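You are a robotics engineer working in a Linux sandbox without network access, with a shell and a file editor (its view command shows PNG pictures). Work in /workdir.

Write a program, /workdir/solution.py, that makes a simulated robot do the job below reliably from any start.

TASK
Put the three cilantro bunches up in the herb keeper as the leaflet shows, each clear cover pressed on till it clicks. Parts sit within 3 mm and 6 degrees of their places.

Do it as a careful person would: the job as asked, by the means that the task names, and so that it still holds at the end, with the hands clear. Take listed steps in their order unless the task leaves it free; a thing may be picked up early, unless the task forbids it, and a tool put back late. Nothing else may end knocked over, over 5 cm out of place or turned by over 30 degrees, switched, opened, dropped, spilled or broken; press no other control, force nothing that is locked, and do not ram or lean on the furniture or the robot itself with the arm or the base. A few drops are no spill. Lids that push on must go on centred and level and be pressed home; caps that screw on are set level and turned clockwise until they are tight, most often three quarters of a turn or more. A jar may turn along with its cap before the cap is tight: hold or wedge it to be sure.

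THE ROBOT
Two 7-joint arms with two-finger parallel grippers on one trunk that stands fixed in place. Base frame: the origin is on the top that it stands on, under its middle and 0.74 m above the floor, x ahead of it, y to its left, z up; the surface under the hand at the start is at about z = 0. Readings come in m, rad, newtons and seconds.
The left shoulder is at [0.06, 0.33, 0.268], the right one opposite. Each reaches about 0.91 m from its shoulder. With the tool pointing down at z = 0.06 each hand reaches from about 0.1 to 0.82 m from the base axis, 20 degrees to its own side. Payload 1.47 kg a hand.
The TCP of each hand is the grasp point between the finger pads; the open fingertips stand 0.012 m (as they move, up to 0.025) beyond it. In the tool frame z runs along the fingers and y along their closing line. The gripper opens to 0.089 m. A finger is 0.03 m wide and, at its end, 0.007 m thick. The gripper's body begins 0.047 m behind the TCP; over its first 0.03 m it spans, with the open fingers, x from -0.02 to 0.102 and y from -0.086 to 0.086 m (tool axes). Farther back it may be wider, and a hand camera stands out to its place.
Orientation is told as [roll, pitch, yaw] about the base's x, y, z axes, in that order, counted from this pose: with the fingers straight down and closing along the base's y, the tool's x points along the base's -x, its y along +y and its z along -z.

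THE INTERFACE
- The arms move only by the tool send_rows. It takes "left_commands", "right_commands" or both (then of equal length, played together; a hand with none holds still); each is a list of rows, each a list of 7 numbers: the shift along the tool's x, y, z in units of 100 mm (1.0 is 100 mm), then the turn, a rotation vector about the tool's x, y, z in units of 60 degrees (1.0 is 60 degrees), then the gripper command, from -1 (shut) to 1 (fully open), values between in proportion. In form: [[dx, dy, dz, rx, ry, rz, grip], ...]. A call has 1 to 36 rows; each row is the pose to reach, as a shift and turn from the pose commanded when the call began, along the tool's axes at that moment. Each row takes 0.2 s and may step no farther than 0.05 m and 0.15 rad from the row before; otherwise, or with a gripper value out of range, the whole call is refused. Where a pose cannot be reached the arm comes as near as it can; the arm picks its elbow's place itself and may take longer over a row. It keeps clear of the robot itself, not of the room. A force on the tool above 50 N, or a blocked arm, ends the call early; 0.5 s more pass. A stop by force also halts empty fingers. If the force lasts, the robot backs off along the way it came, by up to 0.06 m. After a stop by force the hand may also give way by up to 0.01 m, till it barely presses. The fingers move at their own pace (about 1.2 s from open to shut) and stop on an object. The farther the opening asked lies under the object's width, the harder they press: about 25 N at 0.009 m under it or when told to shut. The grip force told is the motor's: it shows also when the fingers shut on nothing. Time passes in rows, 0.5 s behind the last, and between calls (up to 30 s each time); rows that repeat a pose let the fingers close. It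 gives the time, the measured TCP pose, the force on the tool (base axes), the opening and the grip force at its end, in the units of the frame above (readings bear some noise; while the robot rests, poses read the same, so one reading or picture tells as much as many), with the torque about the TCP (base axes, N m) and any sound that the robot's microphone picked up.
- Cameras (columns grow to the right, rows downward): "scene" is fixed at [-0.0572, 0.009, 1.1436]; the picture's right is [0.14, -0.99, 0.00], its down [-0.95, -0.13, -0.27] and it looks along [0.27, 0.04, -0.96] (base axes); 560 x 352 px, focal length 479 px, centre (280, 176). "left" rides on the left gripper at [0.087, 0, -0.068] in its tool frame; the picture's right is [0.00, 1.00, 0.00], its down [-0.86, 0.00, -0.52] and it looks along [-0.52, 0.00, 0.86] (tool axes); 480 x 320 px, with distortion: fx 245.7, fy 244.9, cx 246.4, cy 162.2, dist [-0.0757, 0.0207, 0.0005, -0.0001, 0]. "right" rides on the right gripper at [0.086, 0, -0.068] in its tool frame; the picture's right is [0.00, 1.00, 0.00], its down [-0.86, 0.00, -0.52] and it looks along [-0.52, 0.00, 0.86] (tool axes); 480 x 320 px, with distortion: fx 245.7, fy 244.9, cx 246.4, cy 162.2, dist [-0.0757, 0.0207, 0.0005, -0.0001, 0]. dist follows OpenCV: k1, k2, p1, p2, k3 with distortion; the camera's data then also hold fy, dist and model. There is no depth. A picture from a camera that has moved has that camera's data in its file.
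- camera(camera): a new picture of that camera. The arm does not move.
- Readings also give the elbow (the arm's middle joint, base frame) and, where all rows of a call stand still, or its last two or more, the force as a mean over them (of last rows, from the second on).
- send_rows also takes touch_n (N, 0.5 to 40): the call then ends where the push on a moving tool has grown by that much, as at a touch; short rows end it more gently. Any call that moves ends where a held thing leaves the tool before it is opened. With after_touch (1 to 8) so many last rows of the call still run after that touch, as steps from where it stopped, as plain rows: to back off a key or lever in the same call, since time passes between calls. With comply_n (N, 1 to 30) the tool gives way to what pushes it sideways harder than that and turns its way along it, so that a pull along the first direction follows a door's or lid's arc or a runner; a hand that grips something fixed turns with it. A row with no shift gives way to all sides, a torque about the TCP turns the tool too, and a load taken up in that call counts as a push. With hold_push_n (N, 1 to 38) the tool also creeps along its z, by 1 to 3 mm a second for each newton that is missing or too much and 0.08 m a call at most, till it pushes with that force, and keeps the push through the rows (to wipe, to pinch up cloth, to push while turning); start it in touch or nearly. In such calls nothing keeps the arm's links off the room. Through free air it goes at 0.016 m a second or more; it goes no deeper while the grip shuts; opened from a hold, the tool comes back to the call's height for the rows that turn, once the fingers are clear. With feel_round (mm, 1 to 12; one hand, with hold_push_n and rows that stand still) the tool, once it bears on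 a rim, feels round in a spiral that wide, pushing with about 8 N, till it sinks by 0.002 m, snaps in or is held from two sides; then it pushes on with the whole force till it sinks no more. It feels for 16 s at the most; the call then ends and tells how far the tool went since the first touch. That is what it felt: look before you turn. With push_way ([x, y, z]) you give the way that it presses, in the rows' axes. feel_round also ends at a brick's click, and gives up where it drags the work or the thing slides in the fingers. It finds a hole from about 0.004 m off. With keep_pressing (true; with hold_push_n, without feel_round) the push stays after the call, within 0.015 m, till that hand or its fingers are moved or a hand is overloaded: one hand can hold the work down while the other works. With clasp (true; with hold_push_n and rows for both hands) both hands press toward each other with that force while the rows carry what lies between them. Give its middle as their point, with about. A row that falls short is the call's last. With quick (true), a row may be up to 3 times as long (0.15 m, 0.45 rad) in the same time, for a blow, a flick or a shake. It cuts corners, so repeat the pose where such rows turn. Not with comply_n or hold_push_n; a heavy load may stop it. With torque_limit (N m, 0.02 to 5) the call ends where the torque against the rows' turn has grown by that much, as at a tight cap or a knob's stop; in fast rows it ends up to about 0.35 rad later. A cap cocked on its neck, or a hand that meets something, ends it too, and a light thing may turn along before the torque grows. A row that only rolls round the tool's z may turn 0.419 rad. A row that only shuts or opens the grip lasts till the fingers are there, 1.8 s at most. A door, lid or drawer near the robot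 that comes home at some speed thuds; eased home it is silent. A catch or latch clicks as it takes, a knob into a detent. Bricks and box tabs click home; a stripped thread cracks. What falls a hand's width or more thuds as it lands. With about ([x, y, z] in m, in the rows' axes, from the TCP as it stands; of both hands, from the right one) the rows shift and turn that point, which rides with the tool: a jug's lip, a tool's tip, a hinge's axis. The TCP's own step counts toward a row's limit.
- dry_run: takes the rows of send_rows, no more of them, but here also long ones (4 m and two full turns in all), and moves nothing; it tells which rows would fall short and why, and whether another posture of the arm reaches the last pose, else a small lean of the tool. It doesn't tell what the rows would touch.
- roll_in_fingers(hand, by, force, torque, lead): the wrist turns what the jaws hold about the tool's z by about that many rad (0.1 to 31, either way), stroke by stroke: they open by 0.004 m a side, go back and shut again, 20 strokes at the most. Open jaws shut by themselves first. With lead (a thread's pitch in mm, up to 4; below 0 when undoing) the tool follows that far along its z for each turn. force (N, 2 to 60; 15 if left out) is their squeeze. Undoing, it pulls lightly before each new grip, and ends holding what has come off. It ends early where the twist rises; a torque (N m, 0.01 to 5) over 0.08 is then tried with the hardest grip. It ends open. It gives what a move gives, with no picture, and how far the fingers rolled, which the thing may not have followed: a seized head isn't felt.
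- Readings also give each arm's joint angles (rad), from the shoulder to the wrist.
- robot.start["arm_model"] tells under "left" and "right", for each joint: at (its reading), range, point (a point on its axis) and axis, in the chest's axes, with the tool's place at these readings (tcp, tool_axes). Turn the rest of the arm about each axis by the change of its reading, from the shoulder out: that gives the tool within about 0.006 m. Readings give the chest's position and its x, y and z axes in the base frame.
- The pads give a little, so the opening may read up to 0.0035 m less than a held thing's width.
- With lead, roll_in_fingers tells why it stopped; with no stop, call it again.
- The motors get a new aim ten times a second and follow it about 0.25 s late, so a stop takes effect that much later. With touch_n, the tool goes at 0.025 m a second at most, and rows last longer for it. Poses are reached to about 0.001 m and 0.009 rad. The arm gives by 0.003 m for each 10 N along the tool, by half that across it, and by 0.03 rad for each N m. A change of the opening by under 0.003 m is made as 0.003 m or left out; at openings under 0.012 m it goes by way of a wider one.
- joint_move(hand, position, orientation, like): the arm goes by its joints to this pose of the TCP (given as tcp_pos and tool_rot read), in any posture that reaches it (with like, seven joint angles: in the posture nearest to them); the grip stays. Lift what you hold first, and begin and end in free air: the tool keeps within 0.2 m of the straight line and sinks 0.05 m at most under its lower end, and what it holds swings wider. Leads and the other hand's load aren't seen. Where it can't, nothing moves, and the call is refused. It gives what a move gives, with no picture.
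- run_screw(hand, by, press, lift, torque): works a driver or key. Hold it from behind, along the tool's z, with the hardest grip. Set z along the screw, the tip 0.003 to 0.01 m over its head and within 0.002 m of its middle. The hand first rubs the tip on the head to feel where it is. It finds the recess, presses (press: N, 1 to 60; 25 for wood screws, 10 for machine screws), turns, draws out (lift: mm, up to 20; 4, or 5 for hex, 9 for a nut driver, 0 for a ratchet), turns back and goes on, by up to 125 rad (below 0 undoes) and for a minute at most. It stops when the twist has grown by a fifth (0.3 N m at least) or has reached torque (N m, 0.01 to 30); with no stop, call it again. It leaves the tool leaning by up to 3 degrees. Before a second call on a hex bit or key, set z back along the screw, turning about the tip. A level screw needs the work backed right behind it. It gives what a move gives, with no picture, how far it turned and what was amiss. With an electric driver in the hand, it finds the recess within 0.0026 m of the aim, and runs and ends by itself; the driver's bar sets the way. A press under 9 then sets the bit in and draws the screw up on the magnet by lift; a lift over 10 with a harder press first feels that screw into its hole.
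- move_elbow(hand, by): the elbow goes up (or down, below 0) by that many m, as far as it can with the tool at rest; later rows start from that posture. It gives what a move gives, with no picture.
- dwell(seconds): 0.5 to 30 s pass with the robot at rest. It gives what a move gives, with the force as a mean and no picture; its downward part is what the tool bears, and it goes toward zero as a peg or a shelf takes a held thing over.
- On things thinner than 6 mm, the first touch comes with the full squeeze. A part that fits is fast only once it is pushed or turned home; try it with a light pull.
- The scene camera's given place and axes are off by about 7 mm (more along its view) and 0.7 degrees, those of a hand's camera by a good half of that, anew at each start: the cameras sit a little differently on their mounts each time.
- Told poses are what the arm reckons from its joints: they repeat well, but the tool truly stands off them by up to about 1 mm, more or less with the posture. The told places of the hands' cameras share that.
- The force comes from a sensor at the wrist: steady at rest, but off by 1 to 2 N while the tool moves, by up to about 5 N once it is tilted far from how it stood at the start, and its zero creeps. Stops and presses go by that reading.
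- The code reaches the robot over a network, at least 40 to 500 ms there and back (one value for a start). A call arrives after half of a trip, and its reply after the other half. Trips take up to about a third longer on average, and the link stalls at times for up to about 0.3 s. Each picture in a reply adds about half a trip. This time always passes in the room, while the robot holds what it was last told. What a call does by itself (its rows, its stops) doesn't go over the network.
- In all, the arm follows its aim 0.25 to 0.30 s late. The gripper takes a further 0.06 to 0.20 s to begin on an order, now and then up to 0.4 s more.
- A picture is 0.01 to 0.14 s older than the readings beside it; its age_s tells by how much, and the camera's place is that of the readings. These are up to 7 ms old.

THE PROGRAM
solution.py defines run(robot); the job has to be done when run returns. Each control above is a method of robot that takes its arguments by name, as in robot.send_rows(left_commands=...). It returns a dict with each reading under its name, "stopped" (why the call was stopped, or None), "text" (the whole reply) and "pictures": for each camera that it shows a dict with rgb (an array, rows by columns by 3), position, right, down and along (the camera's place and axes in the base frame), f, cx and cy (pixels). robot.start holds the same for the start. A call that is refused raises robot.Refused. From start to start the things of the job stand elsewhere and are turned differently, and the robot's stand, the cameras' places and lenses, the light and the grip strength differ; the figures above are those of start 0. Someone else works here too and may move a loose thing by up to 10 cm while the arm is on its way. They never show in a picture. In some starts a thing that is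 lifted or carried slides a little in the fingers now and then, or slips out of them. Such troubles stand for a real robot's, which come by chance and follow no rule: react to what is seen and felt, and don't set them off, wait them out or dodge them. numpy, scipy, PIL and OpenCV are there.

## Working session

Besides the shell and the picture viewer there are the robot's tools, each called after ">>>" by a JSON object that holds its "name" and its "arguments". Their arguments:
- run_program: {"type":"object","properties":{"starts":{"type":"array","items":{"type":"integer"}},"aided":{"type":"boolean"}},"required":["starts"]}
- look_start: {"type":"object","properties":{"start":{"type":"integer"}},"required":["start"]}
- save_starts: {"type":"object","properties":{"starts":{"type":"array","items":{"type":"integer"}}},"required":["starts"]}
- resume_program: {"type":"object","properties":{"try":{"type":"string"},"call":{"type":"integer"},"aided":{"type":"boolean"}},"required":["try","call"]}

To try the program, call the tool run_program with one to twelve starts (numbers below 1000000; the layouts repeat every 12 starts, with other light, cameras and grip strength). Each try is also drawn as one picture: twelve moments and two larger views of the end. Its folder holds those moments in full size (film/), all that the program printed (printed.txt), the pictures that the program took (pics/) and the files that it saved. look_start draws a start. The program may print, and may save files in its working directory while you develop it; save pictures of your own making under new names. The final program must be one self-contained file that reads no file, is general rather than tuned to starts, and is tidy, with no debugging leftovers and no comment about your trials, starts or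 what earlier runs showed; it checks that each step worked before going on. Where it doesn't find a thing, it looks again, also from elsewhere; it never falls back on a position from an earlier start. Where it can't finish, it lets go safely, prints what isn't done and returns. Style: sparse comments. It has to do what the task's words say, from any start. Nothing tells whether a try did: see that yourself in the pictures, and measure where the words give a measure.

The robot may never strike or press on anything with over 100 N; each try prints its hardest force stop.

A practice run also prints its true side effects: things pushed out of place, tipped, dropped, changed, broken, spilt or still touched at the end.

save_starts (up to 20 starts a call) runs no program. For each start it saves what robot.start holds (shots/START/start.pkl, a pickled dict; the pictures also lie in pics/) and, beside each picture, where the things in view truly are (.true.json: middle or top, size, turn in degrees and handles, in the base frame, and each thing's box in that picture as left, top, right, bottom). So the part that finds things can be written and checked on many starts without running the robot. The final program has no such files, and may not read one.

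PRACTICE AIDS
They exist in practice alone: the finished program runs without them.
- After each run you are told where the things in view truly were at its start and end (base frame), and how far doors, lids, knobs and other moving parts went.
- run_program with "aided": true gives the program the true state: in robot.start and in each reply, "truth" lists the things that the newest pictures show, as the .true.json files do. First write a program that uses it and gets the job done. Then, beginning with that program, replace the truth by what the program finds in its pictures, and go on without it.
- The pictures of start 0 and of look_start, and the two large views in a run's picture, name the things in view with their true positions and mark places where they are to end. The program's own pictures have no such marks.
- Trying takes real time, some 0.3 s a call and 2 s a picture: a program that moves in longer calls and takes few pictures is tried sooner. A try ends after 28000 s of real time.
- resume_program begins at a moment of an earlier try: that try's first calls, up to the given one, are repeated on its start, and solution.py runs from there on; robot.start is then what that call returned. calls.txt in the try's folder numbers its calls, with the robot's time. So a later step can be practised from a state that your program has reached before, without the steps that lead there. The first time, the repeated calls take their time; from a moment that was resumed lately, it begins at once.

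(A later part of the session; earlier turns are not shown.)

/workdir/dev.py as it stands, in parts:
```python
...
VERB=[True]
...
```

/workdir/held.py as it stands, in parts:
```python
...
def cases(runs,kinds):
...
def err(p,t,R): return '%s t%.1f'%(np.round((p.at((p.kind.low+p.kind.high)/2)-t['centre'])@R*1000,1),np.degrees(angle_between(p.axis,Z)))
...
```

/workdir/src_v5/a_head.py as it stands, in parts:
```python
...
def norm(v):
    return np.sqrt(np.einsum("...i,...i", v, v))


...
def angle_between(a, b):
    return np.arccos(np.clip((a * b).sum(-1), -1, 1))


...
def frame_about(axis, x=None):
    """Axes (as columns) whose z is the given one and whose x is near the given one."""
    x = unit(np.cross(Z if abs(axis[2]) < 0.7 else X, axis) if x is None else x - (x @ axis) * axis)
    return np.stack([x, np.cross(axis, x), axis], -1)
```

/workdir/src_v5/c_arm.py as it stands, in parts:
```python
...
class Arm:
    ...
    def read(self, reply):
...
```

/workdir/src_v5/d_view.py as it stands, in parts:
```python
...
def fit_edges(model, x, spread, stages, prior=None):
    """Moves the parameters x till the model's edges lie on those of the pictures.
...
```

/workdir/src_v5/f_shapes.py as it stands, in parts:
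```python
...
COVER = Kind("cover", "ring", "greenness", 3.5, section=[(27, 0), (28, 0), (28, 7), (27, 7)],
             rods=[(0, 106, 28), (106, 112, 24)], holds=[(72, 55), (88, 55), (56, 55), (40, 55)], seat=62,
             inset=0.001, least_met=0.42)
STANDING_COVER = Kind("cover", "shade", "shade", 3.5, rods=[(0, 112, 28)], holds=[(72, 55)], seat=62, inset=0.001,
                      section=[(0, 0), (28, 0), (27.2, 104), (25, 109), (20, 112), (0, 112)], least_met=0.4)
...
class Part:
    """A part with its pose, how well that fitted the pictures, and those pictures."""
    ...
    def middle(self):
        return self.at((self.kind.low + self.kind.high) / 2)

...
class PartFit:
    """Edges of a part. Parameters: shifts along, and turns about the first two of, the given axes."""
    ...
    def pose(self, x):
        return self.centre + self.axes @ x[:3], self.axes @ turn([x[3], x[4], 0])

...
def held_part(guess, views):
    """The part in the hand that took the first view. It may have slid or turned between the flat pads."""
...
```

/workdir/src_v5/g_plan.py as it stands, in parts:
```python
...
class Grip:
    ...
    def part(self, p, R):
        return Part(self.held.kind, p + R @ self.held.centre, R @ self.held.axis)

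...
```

```bash
cd /workdir; cat > t11.py <<'E'
exec(open('held.py').read())
VERB[0]=False
def outline_fit(part,views,axes,spread,reaches=(3,2,1.5,1.5)):
    model=PartFit(STANDING_COVER.shape,views,part.centre,axes)
    x,met=fit_edges(model,np.zeros(5),np.array(spread),[('shade',r) for r in reaches]);c,R=model.pose(x)
    return Part(COVER,c,R[:,2],met,views)
E=[]
for run,pics,g,views,t in cases([f'029_start{s}' for s in (114,118,121,122,127,128,129,143)],['cover']):
    R=views[0].R;a=held_part(g,views) or g
    b=outline_fit(a,views,frame_about(a.axis,R[:,1]),(.0007,.005,.005,.15,.012),(5,4,3,2,1.5,1.5))
    c=outline_fit(g,views,frame_about(g.axis,R[:,1]),(.0007,.005,.005,.15,.012),(5,4,3,2,1.5,1.5))
    print(run[4:],len(views),t['tilt'],'g',err(g,t,R),'| ring',err(a,t,R),'%.2f'%a.met,'| out',err(b,t,R),'%.2f'%b.met,'|',err(c,t,R),'ringdiff',((b.centre-a.centre)*1000).round(1))
    E.append([[norm((p.middle()-t['centre'])[:2])*1000,abs(np.degrees(angle_between(p.axis,Z))-t['tilt'])] for p in (g,a,b,c)])
print(np.sqrt((np.array(E)**2).mean(0)))
E
python3 t11.py | sed 's/\[ */[/g; s/  */ /g'
```

```text
start114 2 1 g [-1. 0.2 0.2] t0.4 | ring [1. -0.2 -3.1] t0.6 0.52 | out [1.2 0.6 -2.3] t0.5 0.48 | [1.2 0.6 -2.3] t0.3 ringdiff [0.2 -0.5 -0.7]
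start114 2 0 g [-0.3 0.8 0.7] t0.3 | ring [0.1 0.9 -1.5] t0.5 0.48 | out [-0.4 0.7 -0.9] t0.4 0.53 | [0.1 0.6 0.7] t1.0 ringdiff [0.2 -0. -0.1]
start114 2 1 g [-0.5 -0.2 0.6] t0.3 | ring [0. 0. 0.2] t2.1 0.59 | out [0. -0.1 -0.9] t0.5 0.53 | [0. -0.1 -0.9] t0.5 ringdiff [-0.2 0.5 0.5]
start118 2 1 g [2. -0.1 0.5] t0.2 | ring [3. -0.2 -1.3] t3.0 0.47 | out [-0.6 -0. -3.1] t1.1 0.44 | [1.5 -0.1 -0.5] t1.2 ringdiff [0.1 -0.1 1.7]
start118 2 1 g [0.2 0.4 0.7] t0.2 | ring [-1.2 0.5 -0.6] t2.7 0.34 | out [-1.8 0.7 -3. ] t0.7 0.59 | [-1.8 0.7 -3. ] t0.7 ringdiff [0.4 -0.1 1.8]
start118 2 1 g [0.4 0.5 -2.1] t0.1 | ring [0.5 0.2 -2.7] t0.9 0.51 | out [-1. 0.4 -2.9] t0.6 0.49 | [-1. 0.4 -2.9] t0.6 ringdiff [1.1 -0.3 -1.3]
start121 2 1 g [1.3 1. 1.1] t0.3 | ring [1.7 0.4 -0.9] t0.8 0.46 | out [-0.6 1.6 1. ] t1.8 0.55 | [-0.6 1.5 1. ] t1.6 ringdiff [-1.3 0.7 0.3]
start121 2 2 g [1.4 1.3 -1.7] t0.1 | ring [0.2 1.6 -0.2] t0.8 0.53 | out [-1.8 0.9 0.8] t1.8 0.51 | [-1.9 1.1 0.9] t2.2 ringdiff [-1. 0.8 0.7]
start121 2 2 g [0.2 1.1 -2.4] t0.3 | ring [-0. 2.1 1. ] t0.7 0.57 | out [-0.5 2.6 3.8] t1.8 0.48 | [-0.2 0.8 -0.5] t0.5 ringdiff [-1.8 -0.7 -0.7]
start122 2 1 g [0.2 0.6 -0.4] t0.2 | ring [0.5 0.6 -1.8] t1.2 0.47 | out [0.9 0.6 -3.2] t1.6 0.50 | [0.5 0.2 -0.2] t0.2 ringdiff [-1. 0.3 0.4]
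start122 2 1 g [-0.7 1.7 -0. ] t0.1 | ring [0.6 1.9 -0.7] t0.7 0.49 | out [-1.4 0.9 0.1] t0.7 0.49 | [-1.5 0.8 -0.1] t0.6 ringdiff [-0.4 0.9 1.1]
start122 2 0 g [0.4 1. 0.7] t0.4 | ring [-0.2 1.3 0.9] t1.2 0.58 | out [-0.7 1.8 0.8] t2.7 0.51 | [-0.7 0.5 -0.3] t2.4 ringdiff [-1.5 -0.5 0.5]
start127 2 1 g [-0.9 1.9 0.6] t0.1 | ring [1.2 0.6 -0.5] t1.5 0.59 | out [2.5 0.4 -2.6] t2.3 0.33 | [0.4 1.3 -0.7] t0.7 ringdiff [0.6 -0. 2.1]
start127 2 0 g [1.6 0.4 0.3] t0.1 | ring [2.1 0.3 0.1] t2.4 0.54 | out [-0.3 0. -0.1] t1.0 0.57 | [-0.4 -0. -0.1] t0.7 ringdiff [0.8 0. 0.2]
start127 2 1 g [-3.8 1. -1. ] t0.2 | ring [-0.3 2. 1.9] t0.6 0.61 | out [0.1 2.6 1.5] t0.2 0.59 | [-3.1 2.5 0.6] t0.4 ringdiff [-0.2 -0.2 -0.3]
start128 2 1 g [1.9 -0.6 -0.1] t0.2 | ring [2.4 -0.3 -1.6] t2.0 0.56 | out [0.3 -0.1 -0.2] t0.9 0.57 | [0.3 -0.1 0.1] t0.9 ringdiff [-1.2 0.5 -1.4]
start128 2 0 g [-2.9 -0.6 -4.1] t0.2 | ring [0.7 -0.2 -1.5] t0.3 0.52 | out [0.3 -0.4 -2.5] t0.8 0.59 | [0.3 -0.4 -2.5] t0.8 ringdiff [0.1 -0. 1. ]
start128 2 1 g [0.6 0.1 0.3] t0.2 | ring [0.9 1.1 1.1] t1.2 0.37 | out [0.8 1.6 1. ] t0.8 0.45 | [1.3 0.4 -1.8] t0.1 ringdiff [-0.5 0.1 0. ]
start129 2 2 g [0.7 0.5 0.9] t0.1 | ring [1.9 1.1 -0.3] t0.6 0.43 | out [-0.5 1. -0.5] t1.3 0.48 | [-0.5 1. -0.5] t1.3 ringdiff [0.7 -1.6 0.3]
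start129 2 0 g [2. -1.2 -1. ] t0.1 | ring [1.4 -1. -0.6] t0.3 0.32 | out [1.5 -1.3 -1.4] t0.2 0.41 | [1.5 -1.3 -1.4] t0.2 ringdiff [0.7 0. 0.2]
start129 2 1 g [0.1 -1.1 -0.3] t0.0 | ring [1.4 -1.6 -1.9] t1.8 0.37 | out [1. -1.3 0.7] t0.6 0.59 | [1. -1.2 0.7] t0.5 ringdiff [-0.7 0.6 -1.6]
start129 2 1 g [1.2 -1.1 -0.1] t0.2 | ring [2. -1.5 -2.5] t1.0 0.31 | out [2.4 -1.4 -2. ] t2.5 0.36 | [1.9 -1.7 -0.3] t0.3 ringdiff [-1.3 0.9 -0.6]
start143 2 2 g [0.5 0.8 -3. ] t0.2 | ring [0.5 1.3 -0.5] t1.1 0.47 | out [0.2 1. -0.2] t1.8 0.61 | [0.2 1. -0.2] t1.8 ringdiff [-0.1 0.1 0.1]
start143 2 1 g [-0.3 1.5 -1.1] t0.1 | ring [3.4 1. -2. ] t1.8 0.56 | out [0.9 1.9 -0.4] t1.5 0.57 | [0.9 1.9 -0.4] t1.4 ringdiff [-0.5 -0.1 -0.2]
start143 2 0 g [0.1 1.7 -1.8] t0.0 | ring [0.1 1.7 -1.8] t0.0 1.00 | out [-0.1 3.5 1. ] t0.9 0.50 | [-0.1 3.5 1. ] t0.9 ringdiff [-2.5 0.8 -0.5]
[[1.6406 0.9748]
 [2.1478 0.9988]
 [2.1928 0.8279]
 [1.7624 0.8037]]
```

```bash
cd /workdir && ls && wc -l src/*
```

```text
__pycache__
cposes.pkl
dev.py
dev_tail.py
dev_world.py
e1.py
e2.py
e3.py
e4.py
e5.py
ed.py
exp1.py
held.py
k0.py
kin0.py
kin1.py
lg.sh
lib0.py
log.txt
mk.sh
mont.py
o1.txt
o2.txt
ov.py
p1.py
p2.py
p3.py
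parts0.pkl
parts1.pkl
parts2.pkl
parts5.pkl
parts7.pkl
parts8.pkl
pics
poses.pkl
prof.py
rect.py
runs
shots
sim.py
solution.py
src
src_v1
src_v3
src_v4
src_v5
st.sh
standing.pkl
start0
t.py
t1.py
t10.py
t11.py
t2.py
t3.py
t4.py
t5.py
t6.py
t7.py
t8.py
t9.py
trace.py
v
x1.py
   82 src/a_head.py
  273 src/b_kin.py
  116 src/c_arm.py
  266 src/d_view.py
  162 src/e_keeper.py
  301 src/f_shapes.py
  226 src/g_plan.py
  125 src/h_scene.py
  493 src/i_job.py
 2044 total
```

```bash
cd /workdir && cat src/a_head.py src/b_kin.py src/c_arm.py
```

```text
"""Puts three cilantro bunches up in the herb keeper: cups, stem holders, bunches, covers."""
import heapq
from functools import lru_cache

import cv2
import numpy as np
from scipy import ndimage
from scipy.spatial.transform import Rotation

X, Y, Z = np.eye(3)
DOWN = np.diag([-1.0, 1.0, -1.0])
MIRROR = np.diag([1.0, -1.0, 1.0])
SIDES = ("left", "right")


class Trouble(Exception):
    """A step did not work out; near is where to look for what it was about."""

    def __init__(self, message, near=None):
        super().__init__(message)
        self.near = near


def norm(v):
    return np.sqrt(np.einsum("...i,...i", v, v))


def unit(v):
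    return v / np.maximum(norm(v), 1e-12)[..., None]


def turn(rotvec):
    return Rotation.from_rotvec(rotvec).as_matrix()


def rotvec(R):
    return Rotation.from_matrix(R).as_rotvec()


def roll_pitch_yaw(R):
    yaw = np.arctan2(R[1, 0], R[0, 0])
    rest = rot_z(-yaw) @ R
    return [float(np.arctan2(-rest[1, 2], rest[1, 1])), float(np.arctan2(-rest[2, 0], rest[0, 0])), float(yaw)]


def axis_turn(angle, i, j):
    angle = np.asarray(angle, float)
    R = np.zeros(angle.shape + (3, 3))
    R[..., 3 - i - j, 3 - i - j] = 1
    R[..., i, i] = R[..., j, j] = np.cos(angle)
    R[..., j, i] = np.sin(angle)
    R[..., i, j] = -R[..., j, i]
    return R


def rot_z(angle):
    return axis_turn(angle, 0, 1)


def rot_y(angle):
    return axis_turn(angle, 2, 0)


def heading(angle):
    return np.stack([np.cos(angle), np.sin(angle), 0 * angle], -1)


def angle_between(a, b):
    return np.arccos(np.clip((a * b).sum(-1), -1, 1))


def swing(a, b):
    """The shortest turn that takes direction a to b."""
    return turn(unit(np.cross(a, b)) * angle_between(a, b))


def frame_about(axis, x=None):
    """Axes (as columns) whose z is the given one and whose x is near the given one."""
    x = unit(np.cross(Z if abs(axis[2]) < 0.7 else X, axis) if x is None else x - (x @ axis) * axis)
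    return np.stack([x, np.cross(axis, x), axis], -1)


# ---------------------------------------------------------------- arm model

SHOULDER = np.array([0.06, -0.33, 0.268])
LINK_STEPS = np.array([[0, 0, 0], [0, 0, 0], [0, 0, .293], [.0525, 0, 0], [-.0775, 0, .3425],
                       [0, 0, 0], [-.076, 0, .097]])
TOOL_LENGTH = 0.1498
TOOL_TURN = np.diag([-1.0, -1.0, 1.0])
JOINT_LOW = np.array([-3.054, -2.024, -3.054, -0.052, -3.054, -1.658, -3.054])
JOINT_HIGH = np.array([3.054, 2.059, 3.054, 3.159, 3.054, 3.106, 3.054])
FULL_OPENING = 0.0888
LOWEST_ELBOW = 0.34  # the controller lifts an elbow that is asked to be lower
ELBOW_ROOM = 0.03  # and lets it drift a little
LINK_CAPSULES = [  # frame, ends, radius; of the right arm, the left one is its mirror image
    (0, (0, 0, -.22), (0, 0, -.10), .052), (0, (0, -.015, -.03), (0, .07, 0), .053),
    (1, (0, .07, .05), (0, .07, .125), .05), (1, (0, 0, .12), (0, 0, .19), .05),
    (2, (.025, .01, -.05), (.0525, .015, 0), .049), (2, (.0525, -.025, 0), (.0525, -.065, 0), .05),
    (3, (-.04, -.068, .04), (-.0775, -.068, .075), .047), (3, (-.0775, -.005, .075), (-.0775, 0, .19), .045),
    (4, (0, -.03, -.125), (0, -.06, -.04), .037),
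    (5, (0, -.055, 0), (0, .015, 0), .043), (5, (-.076, 0, -.022), (-.076, 0, .09), .043)]


def capsule_balls(a, b, radius, step):
    count = int(np.ceil(norm(np.subtract(b, a)) / step)) + 1
    return np.c_[np.linspace(a, b, count), np.full(count, radius)]


LINK_BALLS = np.vstack([capsule_balls(a, b, r, 0.042) for _, a, b, r in LINK_CAPSULES])
LINK_FRAME = np.concatenate([[f] * len(capsule_balls(a, b, r, 0.042)) for f, a, b, r in LINK_CAPSULES])


def finger_tip(opening):
    """How far the fingertips stand beyond the TCP."""
    return np.sqrt(0.055 ** 2 - (0.0355 - (FULL_OPENING - opening) / 2) ** 2) - 0.030


@lru_cache(maxsize=256)
def hand_balls(opening, fine=False):
    """Balls (x, y, z, radius) in the tool frame that cover fingers, body and camera."""
    tip = finger_tip(opening)
    if fine:
        finger = [(x, r, -back, r) for back, r in ((.004, .004), (.012, .004), (.02, .0045), (.03, .006))
                  for x in np.linspace(r - .015, .015 - r, 4)]
        finger += [(x, out, -back, r) for out, back, r in ((.01, .041, .01), (.018, .051, .01), (.028, .063, .012))
                   for x in (-.006, .006)]
    else:
        finger = [(x, .004, -back, .009) for back in (.007, .025) for x in (-.008, .008)]
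        finger += [(0, .012, -.043, .016), (0, .026, -.061, .017)]
    finger = np.array(finger) + [0, opening / 2, tip, 0]
    half = np.vstack([finger, [(0, 0.4 * opening + .032, -.06, .017), (0, .036, -.08, .018), (0, .02, -.068, .021)]])
    body = [(0, 0, -.068, .021), (-.006, 0, -.128, .046), (.052, 0, -.1, .014), (.084, 0, -.085, .02),
            (.086, 0, -.069, .015)]
    body += [(.032 * x - .006, .032 * y, -.095, .014) for x, y, _ in heading(np.radians(np.arange(0, 360, 36)))]
    return np.vstack([half, half * [1, -1, 1, 1], body])


def link_frames(side, q):
    """Origins and axes of the seven links and of the tool, for any number of postures."""
    q = np.asarray(q, float)
    origin, R = SHOULDER + np.zeros(q.shape[:-1] + (3,)), np.eye(3)
    origins, axes = [], []
    for j in range(7):
        origin = origin + R @ LINK_STEPS[j]
        R = R @ (rot_y if j % 2 else rot_z)(q[..., j])
        origins.append(origin)
        axes.append(R)
    origins = np.stack(origins + [origin + R[..., 2] * TOOL_LENGTH], -2)
    axes = np.stack(axes + [R @ TOOL_TURN], -3)
    if side == "left":
        return origins @ MIRROR, MIRROR @ axes @ MIRROR
    return origins, axes


def tool_pose(side, q):
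    origins, axes = link_frames(side, q)
    return origins[..., 7, :], axes[..., 7, :, :]


def link_points(side, origins, axes):
    local = LINK_BALLS[:, :3] @ (MIRROR if side == "left" else np.eye(3))
    return origins[..., LINK_FRAME, :] + (axes[..., LINK_FRAME, :, :] * local[:, None, :]).sum(-1)


def tool_points(p, R, balls):
    return p[..., None, :] + balls[:, :3] @ np.swapaxes(R, -1, -2)


def within_limits(q, margin):
    return ((q > JOINT_LOW + margin) & (q < JOINT_HIGH - margin)).all(-1)


def all_postures(side, p, R, steps=48):
    """Closed-form solutions for a tool pose, over a sweep of the last joint."""
    if side == "left":
        p, R = p @ MIRROR, MIRROR @ R @ MIRROR
    q7 = np.linspace(-2.85, 2.85, steps)
    R6 = R @ TOOL_TURN @ rot_z(-q7)
    wrist = p - TOOL_LENGTH * R[:, 2] - R6 @ LINK_STEPS[6] - SHOULDER
    reach, way = norm(wrist), unit(wrist)
    upper, fore = LINK_STEPS[2] + LINK_STEPS[3], LINK_STEPS[4]
    found = []
    with np.errstate(invalid="ignore", divide="ignore"):
        bend = (reach ** 2 - upper @ upper - fore @ fore) / (2 * norm(upper) * norm(fore))
        q4 = angle_between(unit(upper), unit(fore)) + np.arccos(bend)
        along = (upper[0] * np.sin(q4) + upper[2] * np.cos(q4) + fore[2]) / reach
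        lean = (R6[..., 1] * way).sum(-1)
        u = R6[..., 1] - lean[:, None] * way
        a = -along * lean / norm(u)
        b = np.sqrt(1 - along ** 2 - a ** 2)
        for swivel in (1, -1):
            z4 = along[:, None] * way + a[:, None] * unit(u) + swivel * b[:, None] * np.cross(way, unit(u))
            y4 = unit(np.cross(way, z4))
            R4 = np.stack([np.cross(y4, z4), y4, z4], -1)
            S, W = R4 @ rot_y(-q4), np.swapaxes(R4, 1, 2) @ R6
            q5 = np.arctan2(-W[:, 0, 1], W[:, 1, 1])
            q6 = (np.arctan2(-W[:, 2, 0], W[:, 2, 2]) + 2.4) % (2 * np.pi) - 2.4
            for s in (1, -1):
                found.append(np.stack([np.arctan2(s * S[:, 1, 2], s * S[:, 0, 2]), s * np.arccos(S[:, 2, 2]),
                                       np.arctan2(s * S[:, 2, 1], -s * S[:, 2, 0]), q4, q5, q6, q7], -1))
    found = np.vstack(found)
    return found[within_limits(found, 0.18)]


def jacobian(side, origins, axes):
    spin = np.stack([axes[..., j, :, 1] if j % 2 else axes[..., j, :, 2] * (-1 if side == "left" else 1)
                     for j in range(7)], -2)
    shift = np.cross(spin, origins[..., 7:, :] - origins[..., :7, :])
    return np.swapaxes(np.concatenate([shift, 0.3 * spin], -1), -1, -2)


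def follow(side, q, p, R):
    """The postures that the arm slides into from q when rows take the tool to a nearby pose; nan if none."""
    q = np.array(q, float)
    for _ in range(14):
        origins, axes = link_frames(side, q)
        miss = np.concatenate([p - origins[..., 7, :], 0.3 * rotvec(R @ np.swapaxes(axes[..., 7, :, :], -1, -2))], -1)
        size = norm(miss)[..., None]
        if size.max() < 2e-4:
            break
        J = jacobian(side, origins, axes)
        step = miss * np.minimum(1, 0.025 / np.maximum(size, 1e-9))
        Jt = np.swapaxes(J, -1, -2)
        q += (Jt @ np.linalg.solve(J @ Jt + 1e-4 * np.eye(6), step[..., None]))[..., 0]
    return np.where(size < 1e-3, q, np.nan)


def self_gap(links, hand, radii):
    """Least gap between parts of one arm that can meet."""
    def gap(a, ra, b, rb):
        square = (a * a).sum(-1)[..., :, None] + (b * b).sum(-1)[..., None, :] - 2 * a @ np.swapaxes(b, -1, -2)
        return (np.sqrt(np.maximum(square, 0)) - ra[:, None] - rb).min((-1, -2))

    def group(low, high):
        pick = (LINK_FRAME >= low) & (LINK_FRAME <= high)
        return links[..., pick, :], LINK_BALLS[pick, 3]

    return np.minimum(gap(*group(0, 1), *group(4, 5)), gap(*group(0, 3), hand, radii))


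# ---------------------------------------------------------------- obstacles

def corner_distance(a, b):
    """Signed distance from a body, given those from two of its faces that meet at a right angle."""
    return np.sqrt(np.maximum(a, 0) ** 2 + np.maximum(b, 0) ** 2) + np.minimum(np.maximum(a, b), 0)


class Box:
    def __init__(self, centre, R, half):
        self.centre, self.R, self.half = np.array(centre, float), R, np.array(half, float)

    def distance(self, points):
        out = np.abs((points - self.centre) @ self.R) - self.half
        deepest = np.maximum(np.maximum(out[..., 0], out[..., 1]), out[..., 2])
        return norm(np.maximum(out, 0)) + np.minimum(deepest, 0)


class Rod:
    """A cylinder with flat ends."""

    def __init__(self, a, b, radius):
        a, b = np.array(a, float), np.array(b, float)
        self.centre, self.axis, self.half, self.radius = (a + b) / 2, unit(b - a), norm(b - a) / 2, radius

    def distance(self, points):
        d = points - self.centre
        along = d @ self.axis
        side = np.sqrt(np.maximum(np.einsum("...i,...i", d, d) - along ** 2, 0)) - self.radius
        return corner_distance(side, np.abs(along) - self.half)


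class Balls:
    def __init__(self, centres, radii):
        self.centres, self.radii = centres, radii

    def distance(self, points):
        square = (points * points).sum(-1)[..., None] + (self.centres ** 2).sum(-1) - 2 * points @ self.centres.T
        return (np.sqrt(np.maximum(square, 0)) - self.radii).min(-1)


def clearance(obstacles, points, radii):
    gap = np.full(points.shape[:-2], 1.0)
    for obstacle in obstacles:
        gap = np.minimum(gap, (obstacle.distance(points) - radii).min(-1))
    return gap


class Space:
    """What one arm, with its hand as given by balls, has to keep clear of."""

    def __init__(self, side, obstacles, balls):
        self.side, self.obstacles, self.balls = side, obstacles, balls

    def all_gaps(self, q):
        """Clearances of the links (also from the arm itself) and of the hand, one for each obstacle."""
        origins, axes = link_frames(self.side, q)
        links = link_points(self.side, origins, axes)
        hand = tool_points(origins[..., 7, :], axes[..., 7, :, :], self.balls)
        radii = LINK_BALLS[:, 3] + np.where((LINK_FRAME == 2) | (LINK_FRAME == 3), ELBOW_ROOM, 0)
        arm = [clearance([obstacle], links[..., 4:, :], radii[4:]) for obstacle in self.obstacles]
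        arm += [self_gap(links, hand, self.balls[:, 3]) - 0.028, origins[..., 3, 2] - LOWEST_ELBOW]
        return np.array(arm), np.array([clearance([obstacle], hand, self.balls[:, 3]) for obstacle in self.obstacles])

    def arm_gap(self, q):
        return self.all_gaps(q)[0].min(0)

    def gap(self, q):
        return np.concatenate(self.all_gaps(q)).min(0)

    def passable(self, a, b, margin):
        """Whether the straight way in joint space is free; near its ends it may be as tight as they are."""
        length = np.abs(b - a).max()
        share = np.linspace(0, 1, int(length / 0.03) + 3)
        gap = np.concatenate(self.all_gaps(a + share[:, None] * (b - a)))
        ends = np.minimum(gap[:, :1] + 0.04 * length * share, gap[:, -1:] + 0.04 * length * (1 - share)) - 0.002
        return bool((gap >= np.minimum(margin, ends)).all())

    def route(self, start, goal, margin=0.022):
        """Postures to pass on a free way from start to goal, or None."""
        if self.passable(start, goal, margin):
            return [goal]
        rng = np.random.default_rng(0)
        trees = [[(start, None)], [(goal, None)]]
        for spread in (0.25, 0.4, 0.6, 0.9, 1.3):
            trial = start + rng.uniform(-0.1, 1.1, (150, 1)) * (goal - start) + rng.normal(0, spread, (150, 7))
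            trial = trial[within_limits(trial, 0.2)]
            trial = trial[self.gap(trial) > margin]
            for q in trial[np.argsort(norm(trial - start) + norm(trial - goal))][:45]:
                joined = []
                for tree in trees:
                    near = np.argsort([norm(node[0] - q) for node in tree])[:2]
                    parent = next((tree[i] for i in near if self.passable(tree[i][0], q, margin)), None)
                    if parent is not None:
                        tree.append((q, parent))
                        joined.append(tree[-1])
                if len(joined) == 2:
                    return self.shorten(self.branch(joined[0])[::-1] + self.branch(joined[1])[1:], margin)
        return None

    @staticmethod
    def branch(node):
        postures = []
        while node is not None:
            postures.append(node[0])
            node = node[1]
        return postures

    def shorten(self, way, margin):
        kept, i = [], 0
        while i < len(way) - 1:
            i = next((j for j in range(len(way) - 1, i + 1, -1) if self.passable(way[i], way[j], margin)), i + 1)
            kept.append(way[i])
        return kept


# ---------------------------------------------------------------- moving an arm

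class Arm:
    def __init__(self, robot, side):
        self.robot, self.side, self.outward = robot, side, 1 if side == "left" else -1
        self.grip, self.snags = None, []
        self.read(robot.start)
        self.aim = (self.p, self.R)
        self.asked = self.opening
        self.lens = Lens(robot.start["pictures"][side], self.p, self.R)

    def read(self, reply):
        self.reply = reply
        self.p = np.array(reply[self.side + "_tcp_pos"])
        self.R = Rotation.from_euler("xyz", reply[self.side + "_tool_rot"]).as_matrix() @ DOWN
        self.q = np.array(reply[self.side + "_joint angles"])
        self.opening = reply[self.side + "_opening"]
        self.force = np.array(reply[self.side + "_contact_force"])
        self.squeeze = reply[self.side + "_grasp_force"]
        if self.grip and self.opening < self.asked + 0.001:
            lost, self.grip, self.aim = self.grip.part(self.p, self.R), None, (self.p, self.R)
            raise Trouble(f"the {lost.kind.name} slipped out of the fingers", lost.centre)
        return reply

    def balls(self, fine=False):
        return np.vstack([hand_balls(self.opening, fine)] + ([self.grip.load()] if self.grip else []))

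    def picture(self):
        return self.robot.camera(camera=self.side)["pictures"][self.side]

    def links(self, q=None):
        return np.c_[link_points(self.side, *link_frames(self.side, self.q if q is None else q)), LINK_BALLS[:, 3]]

    def body(self, q=None):
        """The arm with what it holds as an obstacle, as it stands or in the given posture."""
        links, hand = self.links(q), self.balls()
        centres = tool_points(*tool_pose(self.side, self.q if q is None else q), hand)
        return Balls(np.vstack([links[:, :3], centres]), np.r_[links[:, 3], hand[:, 3]] + 0.01)

    def send(self, rows, **options):
        grip = float(np.clip(2 * self.asked / FULL_OPENING - 1, -1, 1))
        rows = [[*map(float, row), grip] for row in rows]
        try:
            return self.read(self.robot.send_rows(**{self.side + "_commands": rows}, **options))
        except self.robot.Refused as refusal:
            raise Trouble(f"a move was refused: {refusal}") from refusal

    def move(self, p, R=None, step=0.03, **options):
        """A straight move of the tool; returns why it stopped, if it did."""
        p0, R0 = self.aim
        R = R0 if R is None else R
        shift, spin = (p - p0) @ R0, rotvec(R0.T @ R)
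        count = int(np.clip(np.ceil(max(norm(shift) / step, norm(spin) / 0.1)), 1, 36))
        row = np.r_[shift * 10, spin * 3 / np.pi]
        stopped = self.send([row * k / count for k in range(1, count + 1)], **options)["stopped"]
        self.aim = (self.p, self.R) if stopped or set(options) - {"touch_n"} else (p, R)
        return stopped

    def creep(self, p, R=None):
        """Goes slowly to p, or till something is felt; returns how far above p the tool ends."""
        for stop in np.linspace(self.aim[0], p, int(norm(p - self.aim[0]) / 0.05) + 2)[1:]:
            if self.move(stop, R, step=0.0015, touch_n=3.5):
                break
        return self.p[2] - p[2]

    def push_down(self, force, rows=10, **options):
        """Presses straight down; returns whether that made a click."""
        reply = self.send(np.zeros((rows, 6)), hold_push_n=force, push_way=(-Z @ self.R).tolist(), **options)
        self.aim = (self.p, self.R)
        log("push", force, options, self.p, self.force, reply["text"])
        return "snap" in reply["text"] or "click" in reply["text"]

    def set_opening(self, opening):
        self.asked = float(np.clip(opening, 0, FULL_OPENING))
        self.send([np.zeros(6)])

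    def shut_on(self, grip):
        """Closes the fingers on a part; if it isn't between them, opens them again and returns False."""
        opening, kind = self.asked, grip.held.kind
        self.set_opening(grip.width + 0.006)
        self.set_opening(grip.width - kind.pinch)
        log("shut", self.opening, self.squeeze, self.force)
        if not self.asked + 0.0012 < self.opening < grip.width + 0.004:
            self.set_opening(opening)
            return False
        self.grip = grip
        return True

    def let_go(self, put):
        """Opens the fingers and draws them back."""
        self.grip = None
        self.set_opening(put.opening)
        self.move(self.p + put.end - put.p, step=0.015)

    def joint_step(self, q):
        p, R = tool_pose(self.side, q)
        self.read(self.robot.joint_move(hand=self.side, position=p.tolist(), orientation=roll_pitch_yaw(R @ DOWN.T),
                                        like=q.tolist()))
        self.aim = (self.p, self.R) if self.reply["stopped"] else (p, R)
        if self.reply["stopped"]:
            raise Trouble("the arm was stopped on its way: " + self.reply["stopped"], self.p)

    def joint_line(self, q, depth=0):
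        """Goes straight in joint space, in pieces that are short enough for joint_move; False if it is refused."""
        way = tool_pose(self.side, np.linspace(self.q, q, 15))[0]
        bow = norm(np.cross(way - way[0], unit(way[-1] - way[0]))).max()
        stray = max(bow, norm(way - (way[0] + way[-1]) / 2).max() - norm(way[-1] - way[0]) / 2)
        if depth >= 4 or (stray < 0.15 and way[:, 2].min() > way[[0, -1], 2].min() - 0.035):
            try:
                self.joint_step(q)
                return True
            except self.robot.Refused:
                log("refused", depth, self.q, q)
        return depth < 4 and self.joint_line((self.q + q) / 2, depth + 1) and self.joint_line(q, depth + 1)
```

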